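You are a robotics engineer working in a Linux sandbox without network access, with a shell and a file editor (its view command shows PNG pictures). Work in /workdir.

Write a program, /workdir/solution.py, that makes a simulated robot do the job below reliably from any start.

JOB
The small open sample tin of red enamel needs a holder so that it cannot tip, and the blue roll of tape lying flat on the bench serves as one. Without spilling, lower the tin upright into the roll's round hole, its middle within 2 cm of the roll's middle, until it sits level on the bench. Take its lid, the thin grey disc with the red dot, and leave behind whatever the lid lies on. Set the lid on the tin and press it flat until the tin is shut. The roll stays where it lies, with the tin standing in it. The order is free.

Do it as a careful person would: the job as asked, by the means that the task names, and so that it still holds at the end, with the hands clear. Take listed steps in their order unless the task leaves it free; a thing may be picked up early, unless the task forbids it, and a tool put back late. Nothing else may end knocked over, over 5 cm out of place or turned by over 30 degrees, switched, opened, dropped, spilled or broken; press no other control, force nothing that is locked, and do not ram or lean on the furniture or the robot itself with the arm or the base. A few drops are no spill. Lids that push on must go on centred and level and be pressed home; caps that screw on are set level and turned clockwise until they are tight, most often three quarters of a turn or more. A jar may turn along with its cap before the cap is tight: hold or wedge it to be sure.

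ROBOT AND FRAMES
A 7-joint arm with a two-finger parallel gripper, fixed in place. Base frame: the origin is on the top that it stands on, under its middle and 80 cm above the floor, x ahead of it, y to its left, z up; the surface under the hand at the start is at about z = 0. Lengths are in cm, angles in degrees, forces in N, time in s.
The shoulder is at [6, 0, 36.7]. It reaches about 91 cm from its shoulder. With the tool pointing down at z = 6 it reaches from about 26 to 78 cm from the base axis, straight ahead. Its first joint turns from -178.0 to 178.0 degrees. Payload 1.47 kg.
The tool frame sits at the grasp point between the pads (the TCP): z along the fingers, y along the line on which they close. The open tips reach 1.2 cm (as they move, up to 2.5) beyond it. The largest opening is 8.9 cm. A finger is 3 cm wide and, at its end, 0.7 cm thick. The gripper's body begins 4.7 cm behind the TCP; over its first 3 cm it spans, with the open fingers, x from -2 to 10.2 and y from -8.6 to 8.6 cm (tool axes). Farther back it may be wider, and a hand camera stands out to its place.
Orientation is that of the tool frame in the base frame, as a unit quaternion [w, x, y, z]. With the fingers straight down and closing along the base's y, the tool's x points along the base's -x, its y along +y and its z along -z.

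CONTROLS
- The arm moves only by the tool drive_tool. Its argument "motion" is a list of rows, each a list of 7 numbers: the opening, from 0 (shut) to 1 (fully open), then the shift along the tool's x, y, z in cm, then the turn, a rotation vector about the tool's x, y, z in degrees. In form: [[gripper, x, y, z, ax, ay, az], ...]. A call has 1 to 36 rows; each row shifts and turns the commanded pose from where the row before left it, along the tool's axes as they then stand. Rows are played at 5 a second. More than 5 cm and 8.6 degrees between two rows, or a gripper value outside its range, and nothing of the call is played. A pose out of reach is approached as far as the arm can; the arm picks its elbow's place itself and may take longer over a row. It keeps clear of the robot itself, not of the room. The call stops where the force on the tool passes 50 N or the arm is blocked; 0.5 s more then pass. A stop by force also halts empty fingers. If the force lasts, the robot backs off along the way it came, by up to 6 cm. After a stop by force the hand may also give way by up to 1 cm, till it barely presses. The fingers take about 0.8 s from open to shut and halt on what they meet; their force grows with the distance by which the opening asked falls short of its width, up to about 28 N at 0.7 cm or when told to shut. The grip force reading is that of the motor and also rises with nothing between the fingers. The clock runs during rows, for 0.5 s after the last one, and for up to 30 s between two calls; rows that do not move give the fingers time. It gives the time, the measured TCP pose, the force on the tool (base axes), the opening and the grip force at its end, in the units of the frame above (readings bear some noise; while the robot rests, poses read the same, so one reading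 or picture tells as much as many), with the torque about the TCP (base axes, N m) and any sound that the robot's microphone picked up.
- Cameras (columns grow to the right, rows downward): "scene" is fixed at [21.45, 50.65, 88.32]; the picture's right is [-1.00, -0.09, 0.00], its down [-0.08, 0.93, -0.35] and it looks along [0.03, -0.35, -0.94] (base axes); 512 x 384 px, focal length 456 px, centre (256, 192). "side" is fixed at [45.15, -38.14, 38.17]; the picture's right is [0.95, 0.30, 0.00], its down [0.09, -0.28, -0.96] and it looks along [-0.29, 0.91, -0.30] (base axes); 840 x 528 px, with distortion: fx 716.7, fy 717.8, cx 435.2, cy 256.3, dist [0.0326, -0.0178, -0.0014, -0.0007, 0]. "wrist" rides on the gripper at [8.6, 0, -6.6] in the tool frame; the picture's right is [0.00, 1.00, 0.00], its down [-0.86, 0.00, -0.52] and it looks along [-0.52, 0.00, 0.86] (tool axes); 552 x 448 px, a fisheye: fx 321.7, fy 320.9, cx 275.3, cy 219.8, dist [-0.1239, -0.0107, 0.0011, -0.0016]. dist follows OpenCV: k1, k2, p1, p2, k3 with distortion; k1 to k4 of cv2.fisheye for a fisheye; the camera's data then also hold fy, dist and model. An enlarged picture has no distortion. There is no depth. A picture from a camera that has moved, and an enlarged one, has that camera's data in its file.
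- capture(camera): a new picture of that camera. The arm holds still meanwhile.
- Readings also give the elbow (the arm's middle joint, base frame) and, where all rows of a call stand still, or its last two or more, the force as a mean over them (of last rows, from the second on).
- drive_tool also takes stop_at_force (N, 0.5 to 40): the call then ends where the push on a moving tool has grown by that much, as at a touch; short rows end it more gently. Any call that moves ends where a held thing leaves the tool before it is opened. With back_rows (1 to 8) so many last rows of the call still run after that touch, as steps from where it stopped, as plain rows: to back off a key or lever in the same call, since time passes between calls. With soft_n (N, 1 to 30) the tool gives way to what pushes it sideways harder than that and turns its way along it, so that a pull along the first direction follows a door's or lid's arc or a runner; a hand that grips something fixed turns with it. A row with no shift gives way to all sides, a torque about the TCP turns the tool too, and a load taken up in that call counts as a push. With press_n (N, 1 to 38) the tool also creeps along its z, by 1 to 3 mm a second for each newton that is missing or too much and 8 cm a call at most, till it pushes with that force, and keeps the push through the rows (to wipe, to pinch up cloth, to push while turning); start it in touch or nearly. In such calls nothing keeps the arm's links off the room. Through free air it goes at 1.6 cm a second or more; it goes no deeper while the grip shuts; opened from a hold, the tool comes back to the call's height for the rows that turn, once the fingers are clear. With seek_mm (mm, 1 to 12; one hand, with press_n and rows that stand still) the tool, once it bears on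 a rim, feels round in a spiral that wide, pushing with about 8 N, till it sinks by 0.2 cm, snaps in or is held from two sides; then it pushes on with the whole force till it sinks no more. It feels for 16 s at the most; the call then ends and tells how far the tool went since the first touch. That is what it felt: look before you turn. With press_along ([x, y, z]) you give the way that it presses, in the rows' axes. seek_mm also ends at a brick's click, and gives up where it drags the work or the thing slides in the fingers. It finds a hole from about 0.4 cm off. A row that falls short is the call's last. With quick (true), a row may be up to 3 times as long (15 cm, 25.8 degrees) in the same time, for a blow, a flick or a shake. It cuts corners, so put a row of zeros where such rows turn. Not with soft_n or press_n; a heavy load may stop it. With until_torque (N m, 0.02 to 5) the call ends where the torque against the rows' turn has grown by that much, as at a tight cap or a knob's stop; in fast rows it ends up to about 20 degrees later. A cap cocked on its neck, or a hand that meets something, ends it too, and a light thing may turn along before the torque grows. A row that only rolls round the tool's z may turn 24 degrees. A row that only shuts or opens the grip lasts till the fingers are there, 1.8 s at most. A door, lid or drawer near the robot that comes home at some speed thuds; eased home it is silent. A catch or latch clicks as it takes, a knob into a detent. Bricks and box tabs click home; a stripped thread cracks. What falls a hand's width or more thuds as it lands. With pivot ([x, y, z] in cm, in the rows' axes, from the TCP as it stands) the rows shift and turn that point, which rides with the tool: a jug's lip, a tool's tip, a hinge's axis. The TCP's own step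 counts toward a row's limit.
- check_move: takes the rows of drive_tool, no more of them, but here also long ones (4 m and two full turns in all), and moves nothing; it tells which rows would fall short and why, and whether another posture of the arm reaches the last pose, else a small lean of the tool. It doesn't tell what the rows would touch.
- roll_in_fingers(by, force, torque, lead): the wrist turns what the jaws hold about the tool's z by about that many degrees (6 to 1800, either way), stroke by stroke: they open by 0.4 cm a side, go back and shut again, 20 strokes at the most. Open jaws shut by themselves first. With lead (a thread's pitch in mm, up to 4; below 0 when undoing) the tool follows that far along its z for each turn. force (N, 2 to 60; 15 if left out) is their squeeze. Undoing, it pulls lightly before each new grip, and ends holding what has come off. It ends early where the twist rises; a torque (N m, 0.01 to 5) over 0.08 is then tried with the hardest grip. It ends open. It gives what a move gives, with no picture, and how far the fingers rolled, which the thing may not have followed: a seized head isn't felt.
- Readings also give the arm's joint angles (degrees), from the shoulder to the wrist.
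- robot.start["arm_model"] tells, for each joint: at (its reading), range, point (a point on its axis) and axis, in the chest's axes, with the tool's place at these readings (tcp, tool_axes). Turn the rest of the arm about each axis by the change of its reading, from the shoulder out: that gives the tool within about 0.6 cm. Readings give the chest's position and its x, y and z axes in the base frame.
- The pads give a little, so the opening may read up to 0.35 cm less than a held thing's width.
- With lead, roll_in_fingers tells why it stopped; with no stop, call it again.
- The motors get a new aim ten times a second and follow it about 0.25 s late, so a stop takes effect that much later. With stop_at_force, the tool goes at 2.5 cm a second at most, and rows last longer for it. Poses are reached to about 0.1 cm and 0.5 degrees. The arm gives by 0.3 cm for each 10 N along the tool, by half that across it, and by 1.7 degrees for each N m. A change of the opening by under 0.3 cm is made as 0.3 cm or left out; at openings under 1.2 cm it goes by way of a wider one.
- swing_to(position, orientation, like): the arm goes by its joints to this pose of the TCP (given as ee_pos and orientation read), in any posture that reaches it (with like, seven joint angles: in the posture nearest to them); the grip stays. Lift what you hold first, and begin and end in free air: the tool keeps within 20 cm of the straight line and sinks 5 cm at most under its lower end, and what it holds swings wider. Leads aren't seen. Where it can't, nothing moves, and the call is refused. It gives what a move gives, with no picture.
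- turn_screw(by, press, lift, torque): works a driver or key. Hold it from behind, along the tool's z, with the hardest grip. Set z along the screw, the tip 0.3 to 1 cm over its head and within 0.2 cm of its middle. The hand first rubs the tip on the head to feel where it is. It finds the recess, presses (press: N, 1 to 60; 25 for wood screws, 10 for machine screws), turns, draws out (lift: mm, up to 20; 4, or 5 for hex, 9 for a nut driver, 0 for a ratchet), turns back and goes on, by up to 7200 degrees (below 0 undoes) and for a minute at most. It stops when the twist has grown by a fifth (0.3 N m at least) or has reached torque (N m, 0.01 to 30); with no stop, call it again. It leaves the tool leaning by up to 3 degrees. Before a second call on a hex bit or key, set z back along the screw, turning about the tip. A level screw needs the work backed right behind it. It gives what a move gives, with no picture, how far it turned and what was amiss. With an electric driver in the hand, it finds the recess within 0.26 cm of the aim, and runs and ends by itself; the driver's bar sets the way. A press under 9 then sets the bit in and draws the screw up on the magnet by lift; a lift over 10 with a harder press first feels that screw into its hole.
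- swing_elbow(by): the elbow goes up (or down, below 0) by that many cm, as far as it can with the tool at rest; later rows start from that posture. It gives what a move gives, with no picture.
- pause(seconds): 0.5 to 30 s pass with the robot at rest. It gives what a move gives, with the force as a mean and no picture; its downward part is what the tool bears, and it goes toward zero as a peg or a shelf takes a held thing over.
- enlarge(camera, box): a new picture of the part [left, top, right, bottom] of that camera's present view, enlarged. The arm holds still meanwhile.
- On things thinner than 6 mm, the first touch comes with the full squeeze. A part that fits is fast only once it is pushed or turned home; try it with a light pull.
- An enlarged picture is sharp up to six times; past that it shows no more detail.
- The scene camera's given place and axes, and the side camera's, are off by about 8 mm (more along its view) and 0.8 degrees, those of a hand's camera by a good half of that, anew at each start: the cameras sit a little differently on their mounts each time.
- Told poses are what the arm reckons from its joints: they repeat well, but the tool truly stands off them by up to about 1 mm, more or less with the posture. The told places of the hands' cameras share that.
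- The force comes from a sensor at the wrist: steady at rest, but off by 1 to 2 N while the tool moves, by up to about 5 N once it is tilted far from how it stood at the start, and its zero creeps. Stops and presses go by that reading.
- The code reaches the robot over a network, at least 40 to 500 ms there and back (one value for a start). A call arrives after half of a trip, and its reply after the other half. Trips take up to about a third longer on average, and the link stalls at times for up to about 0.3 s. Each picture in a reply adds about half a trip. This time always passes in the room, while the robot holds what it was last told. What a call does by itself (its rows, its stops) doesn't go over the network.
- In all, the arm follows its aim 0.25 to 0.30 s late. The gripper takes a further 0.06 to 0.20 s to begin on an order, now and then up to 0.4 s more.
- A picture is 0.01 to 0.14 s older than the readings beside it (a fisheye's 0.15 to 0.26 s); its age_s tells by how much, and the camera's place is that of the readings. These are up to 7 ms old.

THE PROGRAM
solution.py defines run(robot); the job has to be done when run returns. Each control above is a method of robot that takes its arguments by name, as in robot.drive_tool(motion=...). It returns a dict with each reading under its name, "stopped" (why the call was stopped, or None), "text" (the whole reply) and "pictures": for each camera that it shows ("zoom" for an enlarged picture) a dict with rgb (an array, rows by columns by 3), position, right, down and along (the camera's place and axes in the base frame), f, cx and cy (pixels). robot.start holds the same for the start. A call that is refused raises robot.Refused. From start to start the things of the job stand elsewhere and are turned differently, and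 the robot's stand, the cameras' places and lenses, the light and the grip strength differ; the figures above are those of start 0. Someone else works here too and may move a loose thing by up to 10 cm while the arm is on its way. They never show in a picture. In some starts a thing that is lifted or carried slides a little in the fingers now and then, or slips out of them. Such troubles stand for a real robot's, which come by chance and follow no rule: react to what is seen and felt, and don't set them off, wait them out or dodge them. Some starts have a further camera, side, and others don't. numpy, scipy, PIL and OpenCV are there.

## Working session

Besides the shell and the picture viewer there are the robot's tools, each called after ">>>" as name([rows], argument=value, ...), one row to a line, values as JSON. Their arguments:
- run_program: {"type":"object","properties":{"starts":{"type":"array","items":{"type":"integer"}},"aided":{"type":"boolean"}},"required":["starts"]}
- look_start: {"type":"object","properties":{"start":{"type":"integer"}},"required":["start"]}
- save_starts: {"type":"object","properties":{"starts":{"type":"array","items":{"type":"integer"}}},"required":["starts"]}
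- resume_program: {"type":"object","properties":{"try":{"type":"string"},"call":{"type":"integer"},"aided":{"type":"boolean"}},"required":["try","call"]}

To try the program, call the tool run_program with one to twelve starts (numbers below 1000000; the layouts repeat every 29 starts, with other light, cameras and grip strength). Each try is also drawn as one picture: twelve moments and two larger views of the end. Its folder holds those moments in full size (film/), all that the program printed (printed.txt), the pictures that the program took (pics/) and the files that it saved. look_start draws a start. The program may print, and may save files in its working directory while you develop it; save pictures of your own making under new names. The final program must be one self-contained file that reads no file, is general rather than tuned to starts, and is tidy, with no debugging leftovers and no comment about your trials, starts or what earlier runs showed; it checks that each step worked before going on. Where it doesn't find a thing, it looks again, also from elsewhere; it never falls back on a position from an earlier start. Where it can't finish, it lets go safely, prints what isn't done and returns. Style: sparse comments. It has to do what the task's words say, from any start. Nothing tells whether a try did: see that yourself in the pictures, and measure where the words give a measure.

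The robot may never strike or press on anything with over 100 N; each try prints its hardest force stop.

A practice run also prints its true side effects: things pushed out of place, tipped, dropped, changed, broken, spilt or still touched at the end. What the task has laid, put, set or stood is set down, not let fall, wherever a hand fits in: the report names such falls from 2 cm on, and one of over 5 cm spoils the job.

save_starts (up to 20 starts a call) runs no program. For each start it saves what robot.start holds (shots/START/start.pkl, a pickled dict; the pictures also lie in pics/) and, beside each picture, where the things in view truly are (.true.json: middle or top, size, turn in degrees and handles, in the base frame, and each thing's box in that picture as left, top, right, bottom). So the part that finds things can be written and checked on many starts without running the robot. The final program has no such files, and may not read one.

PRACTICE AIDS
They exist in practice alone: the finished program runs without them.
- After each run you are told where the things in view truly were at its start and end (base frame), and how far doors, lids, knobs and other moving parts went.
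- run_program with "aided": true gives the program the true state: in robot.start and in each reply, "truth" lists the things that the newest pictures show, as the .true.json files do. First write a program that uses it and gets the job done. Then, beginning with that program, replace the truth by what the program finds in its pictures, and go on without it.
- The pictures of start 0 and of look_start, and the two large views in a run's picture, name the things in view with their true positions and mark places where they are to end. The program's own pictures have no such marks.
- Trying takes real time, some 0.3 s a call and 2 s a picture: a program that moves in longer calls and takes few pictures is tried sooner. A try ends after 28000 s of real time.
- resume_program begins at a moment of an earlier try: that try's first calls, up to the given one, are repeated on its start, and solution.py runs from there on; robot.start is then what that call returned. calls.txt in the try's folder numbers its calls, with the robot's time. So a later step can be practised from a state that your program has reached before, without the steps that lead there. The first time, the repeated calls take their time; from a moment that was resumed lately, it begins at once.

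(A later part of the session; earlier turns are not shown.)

```bash
cd /workdir && cat build.sh && wc -l src/*.py && cat src/a_head.py src/b_vision.py
```

```text
#!/bin/bash
cd /workdir
cat src/a_head.py src/b_vision.py src/c_arm.py src/d_job.py "$@" > solution.py && python3 -m py_compile solution.py && echo built $(wc -l < solution.py)
   66 src/a_head.py
  184 src/b_vision.py
  194 src/c_arm.py
  489 src/d_job.py
  933 total
"""Shut the enamel tin with its lid, then stand it in the roll of tape.

The lid goes on first, so that the tin is never carried open. Lengths are in cm.
"""
from collections import namedtuple
from functools import cached_property

import cv2
import numpy as np
from scipy.ndimage import gaussian_filter1d, map_coordinates
from scipy.optimize import least_squares
from scipy.spatial.transform import Rotation

UP = np.array([0.0, 0.0, 1.0])

# Each thing is measured by one coloured circle: the lid's dot, the tin's mouth, the roll's core.
CIRCLE = {"lid": 1.10, "tin": 2.94, "roll": 4.11}
CIRCLE_Z = {"tin": 6.75, "roll": 2.53}
OUTER = {"tin": 3.6, "roll": 5.6, "support": 3.3}
SEAT_Z = 7.3
DOT_HEIGHT = {"lid": 0.24, "tin": 7.42}
CARRY_Z = CIRCLE_Z["roll"] + 1.0


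class Unfinished(Exception):
    """The job cannot go on."""


    """The present step has to be begun anew."""


class Slipped(Again):
    """The held thing has left the fingers."""


def unit(v):
    return v / np.linalg.norm(v)


def flat(a, b):
    return float(np.hypot(a[0] - b[0], a[1] - b[1]))


def at(p, z):
    return np.array([p[0], p[1], z], float)


def ahead(heading):
    return np.array([np.cos(np.radians(heading)), np.sin(np.radians(heading)), 0])


def direction(v):
    return float(np.degrees(np.arctan2(v[1], v[0])))


def slant(normal):
    return float(np.degrees(np.arccos(np.clip(normal[2], -1, 1))))


def pitch(normal, heading):
    return float(np.degrees(np.arcsin(normal @ ahead(heading))))


def wrap(angle):
    return (angle + 180) % 360 - 180


# ---------------------------------------------------------------- vision

Circle = namedtuple("Circle", "centre normal view pixels")


class View:
    """A picture with its camera; fix is the mount's error (shift, turn in degrees) in camera axes."""

    def __init__(self, pic, fix=None):
        self.pic = pic
        self.place = np.array(pic["position"], float)
        self.axes = np.array([pic["right"], pic["down"], pic["along"]], float).T
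        if fix is not None:
            self.place = self.place + self.axes @ fix[:3]
            self.axes = self.axes @ Rotation.from_rotvec(fix[3:6], degrees=True).as_matrix()
        self.focal = np.array([pic["f"], pic.get("fy", pic["f"])])
        self.middle = np.array([pic["cx"], pic["cy"]])
        self.size = np.array(pic["rgb"].shape[1::-1])

    def project(self, points):
        c = (points - self.place) @ self.axes
        xy = c[..., :2] / np.maximum(c[..., 2:], 1e-3)
        r = np.maximum(np.linalg.norm(xy, axis=-1, keepdims=True), 1e-9)
        k = self.pic.get("dist")
        if self.pic.get("model") == "fisheye":
            t = np.arctan(r)
            xy = xy / r * t * (1 + k[0] * t**2 + k[1] * t**4 + k[2] * t**6 + k[3] * t**8)
        elif k is not None:
            r = np.minimum(r, 1.0)
            xy = xy * (1 + k[0] * r**2 + k[1] * r**4 + k[4] * r**6)
        return self.middle + self.focal * xy

    def sample(self, image, points):
        """The image's values where the points appear; NaN outside the picture."""
        uv = self.project(points)
        return map_coordinates(image, [uv[..., 1], uv[..., 0]], order=1, cval=np.nan)

    def rays(self, pixels):
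        """Lines of sight of an enlarged (undistorted) picture."""
        return np.c_[(pixels - self.middle) / self.focal, np.ones(len(pixels))] @ self.axes.T

    def on_plane(self, pixels, point, normal=UP):
        d = self.rays(pixels)
        return self.place + d * ((point - self.place) @ normal / (d @ normal))[:, None]

    @cached_property
    def colours(self):
        """Soft masks of red, blue and grey; tint also finds a red that glare has washed out."""
        r, g, b = np.moveaxis(self.pic["rgb"].astype(np.float32), 2, 0)
        high, low = np.maximum(np.maximum(r, g), b), np.minimum(np.minimum(r, g), b)
        return {"red": np.clip(((r - g - abs(g - b)) / (r + 15) - 0.16) / 0.14, 0, 1),
                "tint": (r - g - np.maximum(g - b, 0)) / (r + 15) / 0.12,
                "blue": np.clip(((b - np.maximum(r, g)) / (b + 15) - 0.14) / 0.14, 0, 1),
                "grey": np.clip((0.45 - (high - low) / (high + 15)) / 0.15, 0, 1)}


# Rings of (colour, inner radius, outer radius, weight) as seen from above, and the least score.
PATTERN = {
    "roll": ([("blue", 4.3, 5.4, 1), ("blue", 0, 3.5, -1), ("blue", 7.5, 9, -1)], 0.42),
    "tin": ([("red", 0, 2.7, 1), ("red", 3.1, 3.6, -0.7)], 0.5),
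    "lid": ([("red", 0, 0.9, 1), ("red", 1.5, 3.2, -3), ("grey", 1.6, 3.2, 0.5)], 1.0),
}


def detect(view, kind, z, near, span, cell):
    """Where a thing's pattern matches best at height z within span of near, or None."""
    rings, least = PATTERN[kind]
    pad = int(np.ceil(max(ring[2] for ring in rings) / cell))
    n = int(span / cell) + pad
    x, y = np.meshgrid(*[np.arange(-n, n + 1) * cell] * 2)
    radius = np.hypot(x, y)[n - pad:n + pad + 1, n - pad:n + pad + 1]
    grid = np.dstack([x + near[0], y + near[1], np.full_like(x, z)])
    top = {c: np.nan_to_num(view.sample(view.colours[c], grid)) for c in {ring[0] for ring in rings}}
    score = 0
    for colour, inner, outer, weight in rings:
        kernel = ((radius >= inner) & (radius <= outer)).astype(np.float32)
        score = score + weight * cv2.filter2D(top[colour], -1, kernel / kernel.sum())
    score[(np.hypot(x, y) > span) | (np.hypot(grid[..., 0], grid[..., 1]) < 20)] = -1
    peak = np.unravel_index(np.argmax(score), score.shape)
    return grid[peak] if score[peak] > least else None


def trace(view, kind, centre, normal, radius, band):
    """Pixels of a thing's colour edge that runs within band of a circle."""
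    rgb = view.pic["rgb"].astype(np.float32)
    level = rgb[..., 0] - rgb[..., 2 if kind == "roll" else 1]
    side = unit(np.cross(normal, [0, 1, 0]))
    angle = np.linspace(0, 2 * np.pi, 180, endpoint=False)
    spokes = np.outer(np.cos(angle), side) + np.outer(np.sin(angle), np.cross(normal, side))
    along = radius + np.arange(-band, band, 0.01)
    profile = view.sample(level, centre + along[None, :, None] * spokes[:, None, :])
    fall = np.nan_to_num(-gaussian_filter1d(profile, 2.5, axis=1, order=1, mode="nearest"))
    peak = np.clip(fall.argmax(axis=1), 1, len(along) - 2)
    before, top, after = (fall[np.arange(len(angle)), peak + k] for k in (-1, 0, 1))
    shift = np.clip(0.5 * (before - after) / np.minimum(before - 2 * top + after, -1e-6), -1, 1)
    edge = (along[peak] + 0.01 * shift)[:, None]
    mask = view.colours[{"roll": "blue", "tin": "red", "lid": "tint"}[kind]]
    inside, outside = (view.sample(mask, centre + (edge + d) * spokes) for d in (-0.13, 0.13))
    contrast = outside - inside if kind == "roll" else inside - outside
    return view.project(centre + edge * spokes)[contrast > 0.5]


def misfit(view, pixels, centre, normal, radius):
    return np.linalg.norm(view.on_plane(pixels, centre, normal) - centre, axis=1) - radius


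def fit_ring(view, kind, guess, least, any_size):
    """The level circle of the tin or the roll near guess; least is the share that must be seen."""
    pixels = trace(view, kind, guess, UP, CIRCLE[kind], 1.2 if any_size else 0.8)
    if len(pixels) < 180 * least:
        return None
    steps = np.arange(-0.8, 0.81, 0.04)
    trials = guess[:2] + np.dstack(np.meshgrid(steps, steps)).reshape(-1, 2)
    radii = np.linalg.norm(view.on_plane(pixels, guess)[None, :, :2] - trials[:, None], axis=2)
    sizes = np.median(radii, axis=1) if any_size else np.full(len(trials), CIRCLE[kind])
    best = np.exp(-((radii - sizes[:, None]) / 0.06) ** 2).sum(axis=1).argmax()
    centre, radius = at(trials[best], guess[2]), sizes[best]
    pixels = trace(view, kind, centre, UP, radius, 0.22)
    for limit in (0.12, 0.06):
        pixels = pixels[abs(misfit(view, pixels, centre, UP, radius)) < limit]
        if len(pixels) < 180 * least:
            return None
        centre[:2] = least_squares(lambda c: misfit(view, pixels, at(c, guess[2]), UP, radius),
                                   centre[:2], loss="soft_l1", f_scale=0.02).x
    return Circle(centre, UP, view, pixels)


def circle_pose(view, outline, radius, axis):
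    """Middle and normal of the circle with this outline; of the two answers, the one nearer to axis."""
    x, y, z = view.rays(outline).T
    terms = np.linalg.svd(np.c_[x * x, y * y, z * z, 2 * x * y, 2 * x * z, 2 * y * z], full_matrices=False)[2][-1]
    cone = terms[[[0, 3, 4], [3, 1, 5], [4, 5, 2]]]
    (low, mid, high), vectors = np.linalg.eigh(-np.sign(np.linalg.det(cone)) * cone)
    if not low < 0 < mid:
        return None
    toward = -np.sign(vectors[:, 0] @ [x[0], y[0], z[0]]) * vectors[:, 0]
    normal = max((unit(np.sqrt(mid - low) * toward + side * np.sqrt(high - mid) * vectors[:, 2])
                  for side in (1, -1)), key=axis.dot)
    ray = np.linalg.solve(cone, normal)
    return view.place - ray / (ray @ normal) * radius * mid / np.sqrt(-low * high), normal


def fit_dot(view, guess, deep, axis):
    """Place and normal of the lid's dot, at most deep from guess. Its true size gives its distance."""
    radius = CIRCLE["lid"]
    tint = cv2.GaussianBlur(view.colours["tint"], (0, 0), 1.5)
    for least in (2.0, 1.0, 0.5):
        outlines = cv2.findContours((tint > least).astype(np.uint8), cv2.RETR_LIST, cv2.CHAIN_APPROX_NONE)[0]
        poses = [circle_pose(view, o[:, 0], radius, axis) for o in outlines if cv2.contourArea(o) > 150]
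        for centre, normal in sorted(filter(None, poses), key=lambda pose: np.linalg.norm(pose[0] - guess)):
            if np.linalg.norm(centre - guess) > deep + 2 or normal[2] < 0.3:
                continue
            pixels = trace(view, "lid", centre, normal, radius, 0.25)
            if len(pixels) < 110:
                continue
            fit = least_squares(lambda v: misfit(view, pixels, v[:3], unit(np.r_[v[3:], 1]), radius),
                                np.r_[centre, normal[:2] / normal[2]], loss="soft_l1", f_scale=0.02)
            good = abs(fit.fun) < 0.03
            if good.sum() >= 110 and np.linalg.norm(fit.x[:3] - guess) < deep:
                return Circle(fit.x[:3], unit(np.r_[fit.x[3:], 1]), view, pixels[good])
    return None


def fit_mount(circles, kind):
    """The hand camera's fix that makes several views of one circle agree, and the worst misfit."""
    def parts(v):
        centre = at(v[6:], CIRCLE_Z[kind])
        return [misfit(View(c.view.pic, v[:6]), c.pixels, centre, UP, CIRCLE[kind]) for c in circles]

    v = least_squares(lambda v: np.r_[np.concatenate(parts(v)), 0.05 * v[:6]],
                      np.r_[np.zeros(6), circles[-1].centre[:2]], loss="soft_l1", f_scale=0.03).x
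    return v[:6], at(v[6:], CIRCLE_Z[kind]), max(np.median(abs(p)) for p in parts(v))


def merge_dots(far, near):
    """The middle of a level dot from two views."""
    def misfits(v):
        return np.r_[np.concatenate([misfit(c.view, c.pixels, v[:3], UP, v[3]) for c in (far, near)]),
                     2 * (v[3] - CIRCLE["lid"])]

    both = least_squares(misfits, np.r_[near.centre, CIRCLE["lid"]], loss="soft_l1", f_scale=0.03).x
    return (both[:3] + near.centre) / 2
```

```bash
cd /workdir && cat src/c_arm.py
```

```text
# ---------------------------------------------------------------- arm

FULL_OPENING = 8.87
PAD_HALF = 1.45
TIP_PINCH = 1.90
TIP_SHUT = 2.45
NEAREST = 26
SQUEEZE = {"lid": 6.6, "tin": 6.0}


def frame(heading, lean):
    """Tool axes with the camera toward heading and the fingers leaning that way."""
    return Rotation.from_euler("ZY", [heading, -lean], degrees=True).as_matrix() @ np.diag([1.0, -1, -1])


class Arm:
    """Moves the tool by position, heading and lean, and keeps track of the commanded pose."""

    def __init__(self, robot):
        self.robot = robot
        self.now = robot.start
        self.opening = 1.0
        self.held = None
        self.heard = ""
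        model = self.now["arm_model"]
        joints = np.array(model["point"])
        self.shoulder = np.array(self.now["chest position"]) + joints[1]
        self.span = np.linalg.norm(joints[3] - joints[1]) + np.linalg.norm(joints[5] - joints[3])
        self.hand_length = float((model["tcp"] - joints[5]) @ model["tool_axes"][2])
        self.hand_offset = np.sqrt(np.sum((model["tcp"] - joints[5]) ** 2) - self.hand_length**2)
        self.resync()

    @property
    def tcp(self):
        return np.array(self.now["ee_pos"], float)

    @property
    def axes(self):
        return Rotation.from_quat(np.roll(self.now["orientation"], -1)).as_matrix()

    @property
    def force(self):
        return np.array(self.now.get("mean force", self.now["force"]), float)

    def resync(self):
        self.p, self.R = self.tcp, self.axes
        joints = self.now["joint angles"]
        rolled = self.bearing(self.p) - joints[4] - joints[6]
        self.heading = rolled + wrap(np.degrees(np.arctan2(self.R[0, 1], -self.R[1, 1])) - rolled)
        self.lean = float(np.degrees(np.arcsin(self.R[2, 0])))

    def aim(self, pose):
        self.p, self.R, self.heading, self.lean = pose[:3], frame(*pose[3:]), pose[3], pose[4]

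    def bearing(self, p):
        return direction(p - self.shoulder)

    def reaches(self, p, lean, margin=1.5):
        s, c = np.sin(np.radians(lean)), np.cos(np.radians(lean))
        out = flat(p, self.shoulder) - self.hand_length * s - self.hand_offset * c
        up = p[2] + self.hand_length * c - self.hand_offset * s - self.shoulder[2]
        return np.hypot(out, up) < self.span - margin

    def nearest(self, p, lean):
        """The point nearest to p, on its bearing, that the tool reaches at this lean."""
        out = ahead(self.bearing(p))
        p = p + max(NEAREST - flat(p, self.shoulder), 0) * out
        while not self.reaches(p, lean) and flat(p, self.shoulder) > NEAREST + 1:
            p = p - 0.5 * out
        return p

    def lean_for(self, *points):
        """The least lean with which all points are reached."""
        for margin in (1.5, 0.5):
            for lean in (0, *range(10, 48, 3)):
                if all(self.reaches(p, lean, margin) for p in points):
                    return lean
        raise Unfinished("a thing lies out of the arm's reach")

    def gripping(self):
        return self.now["grip_force"] > 4 and 6.5 < self.now["gripper_width"] < 7.45

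    def take_in(self, reply):
        self.now = reply
        self.heard += str(reply.get("heard", ""))
        return reply["stopped"]

    def play(self, rows, **options):
        """Play rows at the present opening; returns why they were stopped, or None."""
        motion = [[self.opening, *map(float, row)] for row in rows]
        stopped = self.take_in(self.robot.drive_tool(motion=motion, **options))
        if self.held == "tin" and not self.gripping():
            # A slipped tin may still lean between the fingers, so they shut once more.
            self.take_in(self.robot.drive_tool(motion=[[self.opening] + [0] * 6] * 4))
        if self.held and not self.gripping():
            name, self.held = self.held, None
            if stopped:
                self.resync()
            raise Slipped(f"the {name} slipped out of the fingers")
        return stopped

    def jaws(self, width, rows=2):
        self.opening = float(np.clip(width / FULL_OPENING, 0, 1))
        self.play([np.zeros(6)] * rows)

    def let_go(self, width):
        self.held = None
        self.jaws(width, 3)
        self.jaws(FULL_OPENING)

    def move(self, goal, heading=None, lean=None, step=3.5, touch=None, may_swing=True):
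        """Go straight to a pose. With touch (N) the move ends at contact; tells whether it did."""
        start = np.r_[self.p, self.heading, self.lean]
        end = np.r_[goal, self.heading if heading is None else heading, self.lean if lean is None else lean]
        way = end - start
        count = int(np.ceil(max(np.linalg.norm(way[:3]) / step,
                                (np.hypot(*way[3:]) + 0.5) / min(7.5, 3 * max(step, 1)))))
        speed = np.ones(count) if touch or count < 3 else np.r_[0.3, 0.7, np.ones(count - 1), 0.7, 0.3]
        path = start + np.outer(np.cumsum(speed) / speed.sum(), way)
        options = {"stop_at_force": touch} if touch else {}
        for first in range(0, len(path), 34):
            rows = []
            for pose in path[first:first + 34]:
                turn = Rotation.from_matrix(self.R.T @ frame(*pose[3:])).as_rotvec(degrees=True)
                rows.append(np.r_[self.R.T @ (pose[:3] - self.p), turn])
                self.aim(pose)
            stopped = self.play(rows + [np.zeros(6)] * (0 if touch else 2), **options)
            if stopped and touch:
                self.aim(start + way * (way[:3] @ (self.tcp - start[:3])) / max(way[:3] @ way[:3], 0.01))
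                return True
            behind = np.linalg.norm(self.tcp - self.p)
            if stopped or behind > 1.0 or Rotation.from_matrix(self.R.T @ self.axes).magnitude() > 0.07:
                self.resync()
                if stopped or not may_swing or self.held == "tin" or self.p[2] < 10:
                    raise Again("a move fell short")
                self.swing(self.nearest(self.p + 6 * UP, self.lean), self.heading, self.lean)
                return self.move(goal, *end[3:], step, touch, may_swing=False)
            if behind > 0.3:
                self.p = self.tcp
        return False

    def swing(self, goal, heading, lean):
        """Go by the joints to a pose, into the posture with the elbow up and the forearm untwisted."""
        bearing = self.bearing(goal)
        self.take_in(self.robot.swing_to(
            position=goal.tolist(), like=[bearing, 0, 0, 125, 0, 45, wrap(bearing - heading)],
            orientation=np.roll(Rotation.from_matrix(frame(heading, lean)).as_quat(), 1).tolist()))
        self.resync()
        if np.linalg.norm(self.tcp - goal) < 0.5:
            self.aim(np.r_[goal, self.heading + wrap(heading - self.heading), lean])

    def shove(self, goal, count=1):
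        """A short move in contact, where the tool stays behind its command."""
        stopped = self.play([np.r_[self.R.T @ (goal - self.p) / count, 0, 0, 0]] * count)
        self.p = goal
        if stopped:
            self.resync()
            raise Again("a push was cut short")

    def settle(self, goal):
        """Go to a near point and take out what the joints' friction leaves over."""
        self.move(goal, step=1.0)
        for _ in range(2):
            error = goal - self.tcp
            if np.hypot(*error[:2]) < 0.06 and abs(error[2]) < 0.12:
                break
            self.move(self.p + 0.7 * error, step=1.0)

    def rise(self, z, step=2.0):
        if self.p[2] < z - 0.15:
            self.move(at(self.p, z), step=step)

    def travel(self, goal, heading, lean):
        """Go to a pose without sinking on the way, and round the arm's own stand."""
        self.rise(min(goal[2], self.p[2] + 8), 3.5)
        level = max(goal[2], min(self.p[2], 20))
        if abs(self.bearing(goal) - self.bearing(self.p)) > 80:
            between = (self.bearing(goal) + self.bearing(self.p)) / 2
            self.move(at(self.shoulder + 42 * ahead(between), max(level, 28)), between, 0)
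        if level > goal[2] + 0.05 and flat(goal, self.p) > 8 and self.reaches(at(goal, level), lean):
            self.move(at(goal, level), heading, lean)
        self.move(goal, heading, lean)

    def unfold(self):
        """Rise and turn the hand camera outward."""
        self.rise(34, 3.5)
        heading = self.bearing(self.p)
        goal = at(self.shoulder + 42 * ahead(heading), 34)
        try:
            self.swing(goal, heading, 0)
        except self.robot.Refused:
            self.move(goal, heading, 0)
```

```bash
cd /workdir && cat src/d_job.py
```

```text
# ---------------------------------------------------------------- eyes

class Eyes:
    """Finds and measures the things, and remembers where they were last seen."""

    def __init__(self, robot, arm):
        self.robot, self.arm = robot, arm
        self.fix = None
        self.lens = robot.start["pictures"]["wrist"]
        told = View(self.lens)
        self.mount = arm.axes.T @ (told.place - arm.tcp), arm.axes.T @ told.axes
        scene = View(robot.start["pictures"]["scene"])
        found = {kind: self.spot(scene, kind) for kind in CIRCLE}
        self.known = {kind: place for kind, place in found.items() if place is not None}

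    def capture(self, camera):
        pic = self.robot.capture(camera=camera)["pictures"][camera]
        return View(pic, self.fix if camera == "wrist" else None)

    def enlarge(self, centre, radius):
        arm = self.arm
        right, down, along = (arm.axes @ self.mount[1]).T
        view = View(dict(self.lens, position=arm.tcp + arm.axes @ self.mount[0],
                         right=right, down=down, along=along), self.fix)
        uv = view.project(np.array([centre + radius * ahead(a) for a in range(0, 360, 20)]))
        half = max(np.ptp(uv, axis=0).max() / 2, 46)
        middle = np.clip((uv.max(axis=0) + uv.min(axis=0)) / 2, 30, view.size - 30)
        box = np.r_[np.maximum(middle - half, 0), np.minimum(middle + half, view.size)]
        reply = self.robot.enlarge(camera="wrist", box=[int(v) for v in box])
        return View(reply["pictures"]["zoom"], self.fix)

    def spot(self, view, kind, near=None, span=None):
        """Rough place of a thing in a whole picture, or None."""
        if near is None:
            near, span = (self.arm.shoulder, 95) if view.place[2] > 60 else (view.place, 1.3 * view.place[2])
        for z in (7.0, 3.3, 0.3, 10.0) if kind == "lid" else (CIRCLE_Z[kind],):
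            place = detect(view, kind, z, near, span, 0.3 if span > 20 else 0.15)
            if place is not None:
                return place
        return None

    def follow(self, kind):
        """Look near where a thing was, without moving; tells whether it was seen."""
        for camera in ("wrist", "scene"):
            found = self.spot(self.capture(camera), kind, self.known[kind], 14)
            if found is not None:
                self.known[kind] = found
                return True
        return False

    def measure(self, kind, guess, deep=2.5, least=0.4, axis=UP):
        """A thing's circle from an enlarged hand picture, or None."""
        if kind == "lid":
            return fit_dot(self.enlarge(guess, 3.0), guess, deep, axis)
        return fit_ring(self.enlarge(guess, CIRCLE[kind] + 1.5), kind, guess, least, self.fix is None)

    def place(self, kind):
        """Where a thing is; if that is not known, look for it from more and more places."""
        if kind in self.known:
            return self.known[kind]
        arm = self.arm
        middle = np.mean([arm.bearing(p) for p in (*self.known.values(), arm.p)])
        for out, turn in ((0, 0), (50, 0), (42, -35), (42, 35), (65, 20), (65, -20), (45, -70), (45, 70)):
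            if out:
                heading, lean = float(np.clip(middle + turn, -100, 100)), 15 * (out > 45)
                arm.rise(20)
                arm.move(arm.nearest(at(arm.p, 32), arm.lean))
                arm.travel(arm.nearest(at(arm.shoulder + out * ahead(heading), 32), lean), heading, lean)
            for camera in ("scene", "wrist"):
                found = self.spot(self.capture(camera), kind)
                if found is not None:
                    self.known[kind] = found
                    return found
        raise Unfinished(f"the {kind} was not found")

    def study(self, kind, least=0.4):
        """Go over a thing, following it if it has moved, and measure it."""
        arm = self.arm
        for turn in (0, 0, 30, -30, 60, -60):
            guess = self.place(kind)
            heading = arm.bearing(guess)
            goal = at(guess - 4 * ahead(heading), max(guess[2] + 11, 17))
            lean = arm.lean_for(arm.nearest(goal, 31))
            arm.travel(arm.nearest(goal, lean), heading + (0 if lean else turn), lean)
            if not self.follow(kind):
                del self.known[kind]
            elif flat(self.known[kind], guess) < 5:
                circle = self.measure(kind, self.known[kind], 9, least)
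                if circle:
                    self.known[kind] = circle.centre
                    return circle
        del self.known[kind]
        raise Again(f"the {kind} could not be measured")

    def calibrate(self, choice):
        """Find how the hand camera really sits, from views all round the tin or the roll."""
        arm = self.arm
        kind = sorted(CIRCLE_Z, key=lambda k: abs(flat(self.place(k), arm.shoulder) - 50))[choice]
        circles = [self.study(kind)]
        centre, bearing = self.known[kind], arm.bearing(self.known[kind])
        for turn, back, z in ((-85, 2, 15), (0, 2, 15), (85, 2, 15), (0, -3, 26)):
            arm.move(arm.nearest(at(centre - back * ahead(bearing + turn), z), 0), bearing + turn, 0)
            view = self.enlarge(centre, CIRCLE[kind] + 2.5)
            found = detect(view, kind, centre[2], centre, 2.5, 0.1)
            circles.append(found is not None and fit_ring(view, kind, found, 0.4, True))
        if not all(circles):
            raise Again(f"the {kind} was not seen from all sides")
        fix, centre, worst = fit_mount(circles, kind)
        if worst > 0.06:
            raise Again(f"the views of the {kind} do not agree")
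        self.fix, self.known[kind] = fix, centre


# ---------------------------------------------------------------- job

class Job:
    def __init__(self, robot):
        self.robot = robot
        self.arm = Arm(robot)
        self.eyes = Eyes(robot, self.arm)
        self.known = self.eyes.known
        self.covered = self.shut = self.housed = False
        self.presses = 0
        self.origin = self.skew = None
        self.dot_in_hand = self.axis_in_hand = self.foot_in_hand = None

    # ---- holding

    def heading_at(self, place, lean, others=("support",), line=None):
        """The heading nearest to a line (or to straight out) at which the fingers clear the others."""
        bearing = self.arm.bearing(place)
        wish = 0 if line is None else wrap(2 * (line - bearing)) / 2

        def merit(turn):
            out, side = ahead(bearing + turn), ahead(bearing + turn + 90)
            fingers = [place + x * out + y * side for x in (-1.6, 0, 1.6) for y in (-6.2, -4.4, 4.4, 6.2)]
            gaps = [flat(f, self.known[k]) - OUTER[k] for f in fingers for k in others if k in self.known]
            return min(gaps + [2.0]) - abs(turn - wish) / 150

        most = 15 if abs(lean) > 8 else 90
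        return bearing + max(range(-most, most + 1, 5), key=merit)

    def clears(self, place, *others):
        """Whether a tin at this place keeps off the other things."""
        return all(flat(place, self.known[k]) > OUTER[k] + OUTER["tin"] + 0.4 for k in others if k in self.known)

    def look_closer(self, first):
        """Measure the dot again from the present pose; returns its middle and the lid's axis."""
        second = self.eyes.measure("lid", first.centre, axis=first.normal)
        if not second or np.linalg.norm(second.centre - first.centre) > 0.7:
            raise Again("the lid has moved")
        level = slant(second.normal) < 5
        self.known["lid"] = merge_dots(first, second) if level else second.centre
        return self.known["lid"], UP if level else second.normal

    def grip(self, name, dot, axis):
        """Shut the fingers on the lid or the tin and note how it sits in them."""
        arm = self.arm
        arm.jaws(7.55)
        arm.jaws(SQUEEZE[name], 4)
        if not arm.gripping():
            raise Again(f"the {name} was not gripped")
        arm.held, self.skew = name, np.zeros(3)
        foot = self.note_in_hand(dot, axis)
        if name == "lid" or self.clears(foot, "roll"):
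            self.origin = foot, arm.heading
        normal = self.in_hand().normal
        if slant(normal) < 2.5:
            self.skew = arm.axes.T @ (UP - normal)

    def note_in_hand(self, dot, axis):
        """Note the held thing's pose; returns its foot, the point under its base as low as its lowest edge."""
        arm = self.arm
        foot = dot - DOT_HEIGHT[arm.held] * axis - OUTER["tin"] * np.hypot(*axis[:2]) * UP
        self.dot_in_hand, self.foot_in_hand, self.axis_in_hand = [dot - arm.tcp, foot - arm.tcp, axis] @ arm.axes
        return foot

    @property
    def foot(self):
        return self.arm.tcp + self.arm.axes @ self.foot_in_hand

    def in_hand(self, needed=True):
        """Measure the dot of the lid, loose or on its tin, in the fingers."""
        arm = self.arm
        for sag in (0, 2.5):
            dot = self.eyes.measure("lid", arm.tcp + arm.axes @ self.dot_in_hand - sag * UP, 3.5,
                                    axis=arm.axes @ self.axis_in_hand)
            if dot:
                dot = dot._replace(normal=unit(dot.normal + arm.axes @ self.skew))
                self.note_in_hand(dot.centre, dot.normal)
                return dot
        if needed:
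            raise Again(f"the {arm.held} is not seen in the fingers")
        return None

    def level(self):
        """Lean the hand until the held thing is level."""
        arm = self.arm
        dot = self.in_hand()
        for _ in range(2):
            if abs(pitch(dot.normal, arm.heading)) > 1.5:
                lean = arm.lean + pitch(dot.normal, arm.heading)
                arm.move(dot.centre - frame(arm.heading, lean) @ self.dot_in_hand, lean=lean, step=1.0)
                dot = self.in_hand()
        if slant(dot.normal) > 7:
            raise Again(f"the {arm.held} has turned in the fingers")

    def hold_at(self, goal, heading, touch=None):
        """Bring the held thing's foot to a point, rising first; tells whether a touch ended the move."""
        goal = goal - frame(heading, self.arm.lean) @ self.foot_in_hand
        self.arm.rise(goal[2], 1.0)
        return self.arm.move(goal, heading, step=2.0, touch=touch)

    def set_down(self, place, clear):
        """Lower the held thing on to place from clear above it; tells whether it got there."""
        arm = self.arm
        self.level()
        arm.settle(place + clear * UP - arm.axes @ self.foot_in_hand)
        above = arm.p
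        touched = arm.move(above - (clear + 0.55) * UP, step=0.13, touch=2.0)
        dot, tall = self.in_hand(), DOT_HEIGHT[arm.held]
        base = dot.centre - tall * dot.normal
        if touched and flat(base, place) < 0.25 + 0.03 * tall and base[2] < place[2] + 0.65:
            return True
        arm.move(above + 0.6 * UP, step=0.8)
        return False

    def let_go_safely(self):
        """Set down what the fingers hold, here if there is room or else where it stood; open and rise."""
        arm = self.arm
        if arm.held:
            self.in_hand(needed=False)
            place, heading = self.origin
            if arm.held == "tin" and self.clears(self.foot, "roll", "support"):
                place = at(self.foot, 0)
            elif flat(place, self.foot) > 0.5:
                self.hold_at(at(place, CARRY_Z if arm.held == "tin" else SEAT_Z + 3), heading)
            self.known["lid"] = place + DOT_HEIGHT[arm.held] * UP
            arm.move(arm.p - (self.foot[2] - place[2] + 0.5) * UP, step=0.2, touch=2.0)
        arm.let_go(8.0)
        arm.rise(13)

    # ---- the lid

    def take_lid(self):
        arm = self.arm
        tin = self.eyes.place("tin")
        first = self.eyes.study("lid")
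        dot = first.centre
        on_bench, on_tin = dot[2] < 1.2, dot[2] > 6 and flat(dot, tin) < 4
        if dot[2] > 3.5 and not on_tin:
            self.known["support"] = dot
        lean = arm.lean_for(dot + 2 * UP, at(dot, 13), at(tin, 9), at(tin, 13))
        heading = self.heading_at(dot, lean, OUTER if dot[2] < 3.5 else ["support" if on_tin else "tin"])

        # The lowest corners of the pads pass the lid's middle by depth.
        t = np.radians(lean)
        depth = 0.14 if dot[2] < 3.5 or on_tin else min(0.5 + PAD_HALF * np.sin(t), 0.75)
        along = min(depth / max(np.tan(t), 1e-6), 2 * PAD_HALF * np.cos(t)) - depth * np.tan(t)
        offset = frame(heading, lean) @ [-PAD_HALF, 0, TIP_PINCH] + (depth + 0.04) * UP + along / 2 * ahead(heading)

        arm.travel(at(dot - offset, max(dot[2] - offset[2] + 2.2, 10.5)), heading, lean)
        dot, axis = self.look_closer(first)
        arm.jaws(8.3)
        arm.settle(dot - offset + 1.3 * UP)
        if on_bench:
            arm.jaws(7.55)
            if arm.move(arm.p - 1.9 * UP, step=0.12, touch=2.0) and arm.tcp[2] > dot[2] - offset[2] + 0.1:
                raise Again("the fingers met something beside the lid")
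            arm.move(arm.p + 0.2 * UP)
        elif arm.move(arm.p - 1.3 * UP, step=0.25, touch=2.5):
            raise Again("the fingers met something beside the lid")
        arm.jaws(7.55)
        empty = arm.force[2]
        self.grip("lid", dot, axis)
        arm.move(arm.p + 0.8 * UP, step=0.4)
        if empty - arm.force[2] > 1.4:
            self.covered = on_tin
            raise Again("something came up with the lid")

    def aim_at_tin(self):
        """Bring the lid over the tin; returns the middle of the tin's mouth, or None."""
        arm, eyes = self.arm, self.eyes
        tin = self.known["tin"]
        heading = self.heading_at(tin, arm.lean)
        if not arm.reaches(at(tin, 11.5), arm.lean, 0.5):
            raise Again("the tin is out of reach with this grip")
        self.hold_at(at(tin - 5 * ahead(heading), SEAT_Z + 3.4), heading)
        seen = eyes.follow("tin")
        mouth = eyes.measure("tin", self.known["tin"])
        if not (seen or mouth):
            # Whatever lies behind the held lid is hidden from the hand camera.
            self.hold_at(arm.nearest(at(tin - 14 * ahead(heading), 15), arm.lean), heading)
            if not eyes.follow("tin"):
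                del self.known["tin"]
                raise Again("the tin is not where it was")
        if not mouth:
            return None
        self.known["tin"] = mouth.centre
        if flat(mouth.centre, tin) > 3:
            return None
        # The more the hand leans, the more of the mouth the lid hides.
        self.hold_at(at(mouth.centre - (0.3 + 0.07 * arm.lean) * ahead(heading), SEAT_Z + 2), heading)
        again = eyes.measure("tin", mouth.centre, least=0.12)
        return (mouth.centre + again.centre) / 2 if again and flat(again.centre, mouth.centre) < 0.25 else None

    def seat_lid(self):
        arm = self.arm
        for _ in range(6):
            tin = self.aim_at_tin()
            if tin is not None and self.set_down(at(tin, SEAT_Z), 1.0):
                break
        else:
            raise Again("the lid could not be set on the tin")
        self.known["lid"] = at(tin, SEAT_Z + DOT_HEIGHT["lid"])
        arm.let_go(7.6)
        arm.move(arm.p + 3.5 * UP, step=1.5)
        dot = self.eyes.measure("lid", self.known["lid"])
        if not dot or flat(dot.centre, tin) > 0.4 or slant(dot.normal) > 5:
            raise Again("the lid does not lie squarely on the tin")
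        self.known["lid"], self.covered = dot.centre, True

    def press_lid(self, force):
        """Press the lid's middle with the shut fingers."""
        arm = self.arm
        dot = self.known["lid"]
        lean = arm.lean_for(dot + 1.5 * UP, dot + 6 * UP)
        heading = arm.bearing(dot) if lean else arm.heading
        tip = frame(heading, lean) @ [-PAD_HALF if lean else 0, 0, TIP_SHUT]
        arm.move(dot - tip + 2.5 * UP, heading, lean)
        arm.jaws(0)
        arm.settle(dot - tip + 0.9 * UP)
        zero = arm.force
        if not arm.move(arm.p - 1.5 * UP, step=0.15, touch=2.0):
            raise Again("the fingers did not meet the lid")
        start = arm.p
        for _ in range(16):
            push = arm.force - zero
            if push[2] > force:
                break
            arm.shove(arm.p + 0.012 * at(push, 0) - np.clip(0.025 * (force + 3 - push[2]), 0.08, 0.3) * UP)
        arm.shove(start + 0.5 * UP, 5)
        arm.move(start + 3.5 * UP)
        arm.jaws(FULL_OPENING)

    def shut_tin(self):
        if self.covered:
            self.covered = self.eyes.study("lid").centre[2] > SEAT_Z - 0.4
            if self.covered:
                self.known["tin"] = at(self.known["lid"], CIRCLE_Z["tin"])
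        if not self.covered:
            self.take_lid()
            self.seat_lid()
        self.press_lid(40 if self.presses else 32)
        self.presses += 1
        self.shut = "snap" in self.arm.heard or "click" in self.arm.heard
        # A lid that two presses did not shut is lifted and set on anew.
        self.covered = self.shut or self.presses != 2

    # ---- the tin

    def take_tin(self, first):
        arm = self.arm
        roll, dot = self.known["roll"], first.centre
        lean = arm.lean_for(at(dot, 5), at(dot, 11), at(roll, 5), at(roll, 11))
        line = direction(first.normal) if slant(first.normal) > 5 else direction(roll - dot) + 90
        heading = self.heading_at(dot, lean, line=line)
        arm.travel(dot + 3.6 * UP, heading, lean)
        dot, axis = self.look_closer(first)
        if slant(axis) > 40:
            raise Unfinished("the tin leans too far to be stood up")
        arm.settle(dot - 2.0 * axis + 4.6 * UP)
        if arm.move(arm.p - 4.6 * UP, step=0.4, touch=3.0):
            raise Again("the fingers met something beside the tin")
        self.grip("tin", dot, axis)
        arm.rise(arm.p[2] + CARRY_Z - self.foot[2], 0.8)

    def carry_tin(self, goal, heading):
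        """Carry the tin slowly, just above the roll's height; tells whether it touched nothing."""
        dot = self.in_hand()
        if slant(dot.normal) > 7:
            raise Again("the tin leans in the fingers")
        if dot.centre[2] < self.arm.tcp[2] - 0.4 and self.clears(self.foot, "roll", "support"):
            raise Again("the tin has slid to the fingertips")
        if not all(self.clears(p, "support") for p in np.linspace(self.foot, goal, 40)):
            if self.hold_at(at(goal, self.known["support"][2] + 1.0), heading, 2.0):
                return False
        return not self.hold_at(at(goal, CARRY_Z), heading, 2.0)

    def aim_at_roll(self):
        """Bring the tin over the roll; returns the middle of the roll's core, or None."""
        arm, roll = self.arm, self.known["roll"]
        if not arm.reaches(at(roll, 9.5), arm.lean, 0.5):
            raise Again("the roll is out of reach with this grip")
        # With a finger ahead of it and one behind, the tin cannot tip off the roll's rim.
        heading = self.heading_at(roll, arm.lean, line=direction(roll - self.origin[0]) + 90)
        # A tin that slid down on the way would push the roll, so it is measured again short of it.
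        stops = [roll + 10.2 * unit(at(arm.p - roll, 0))] * (flat(arm.p, roll) > 11.5) + [roll]
        if not all(self.carry_tin(stop, heading) for stop in stops):
            return None
        core = self.eyes.measure("roll", roll, least=0.18)
        if core:
            self.known["roll"] = core.centre
            return core.centre if flat(core.centre, roll) < 0.3 else None
        if not self.eyes.follow("roll") or flat(self.known["roll"], roll) < 0.5:
            raise Again("the roll is not seen under the tin")
        return None

    def lower_tin(self):
        arm = self.arm
        shifts = [np.zeros(3)] * 2 + [0.22 * ahead(a) for a in (0, 180, 90, 270)]
        for _ in range(14):
            roll = self.aim_at_roll()
            if roll is None:
                continue
            if self.set_down(at(roll, 0) + shifts.pop(0), CIRCLE_Z["roll"] + 0.4):
                self.known["lid"] = at(roll, DOT_HEIGHT["tin"])
                arm.let_go(8.0)
                arm.move(at(arm.p, 11), step=1.0)
                return
            if not shifts:
                break
        raise Again("the tin could not be lowered into the roll")

    def house_tin(self):
        """Check whether the tin stands in the roll; if not, put it there."""
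        eyes = self.eyes
        if flat(eyes.place("lid"), eyes.place("roll")) > 3:
            eyes.study("roll", least=0.3)
        dot = eyes.study("lid")
        if dot.centre[2] < DOT_HEIGHT["tin"] - 2:
            self.covered = self.shut = False
            self.arm.heard, self.presses = "", 0
            self.known.pop("tin", None)
            raise Again("the lid has come off")
        if flat(dot.centre, self.known["roll"]) < 3:
            core = eyes.measure("roll", self.known["roll"], least=0.15) or eyes.study("roll", least=0.15)
            self.housed = (flat(core.centre, dot.centre) < 0.8 and slant(dot.normal) < 4
                           and dot.centre[2] < DOT_HEIGHT["tin"] + 0.7)
        if not self.housed:
            self.take_tin(dot)
            self.lower_tin()

    # ---- the whole

    def work(self):
        troubled = False
        self.arm.unfold()
        for attempt in range(24):
            try:
                if troubled:
                    self.let_go_safely()
                troubled = False
                if self.eyes.fix is None:
                    self.eyes.calibrate(attempt // 2 % 2)
                elif not self.shut and self.presses < 4:
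                    self.shut_tin()
                else:
                    self.house_tin()
                if self.housed:
                    return
            except (Again, ValueError, self.robot.Refused) as trouble:
                print(f"Beginning the step again: {trouble}.")
                troubled = True
                if isinstance(trouble, Slipped):
                    self.known["lid"] = at(self.arm.tcp, DOT_HEIGHT["tin"])
        raise Unfinished("too many attempts failed")


def run(robot):
    job = Job(robot)
    try:
        job.work()
    except (Unfinished, Again, robot.Refused) as trouble:
        print(f"Giving up: {trouble}.")
        for _ in range(3):
            try:
                job.let_go_safely()
                break
            except (Again, robot.Refused):
                job.arm.resync()
    if not job.shut:
        print("Not done: the lid was not heard to snap shut.")
    if not job.housed:
        print("Not done: the tin was not seen standing in the roll.")
    if job.shut and job.housed:
        print("Done: the tin is shut and stands in the roll.")
```

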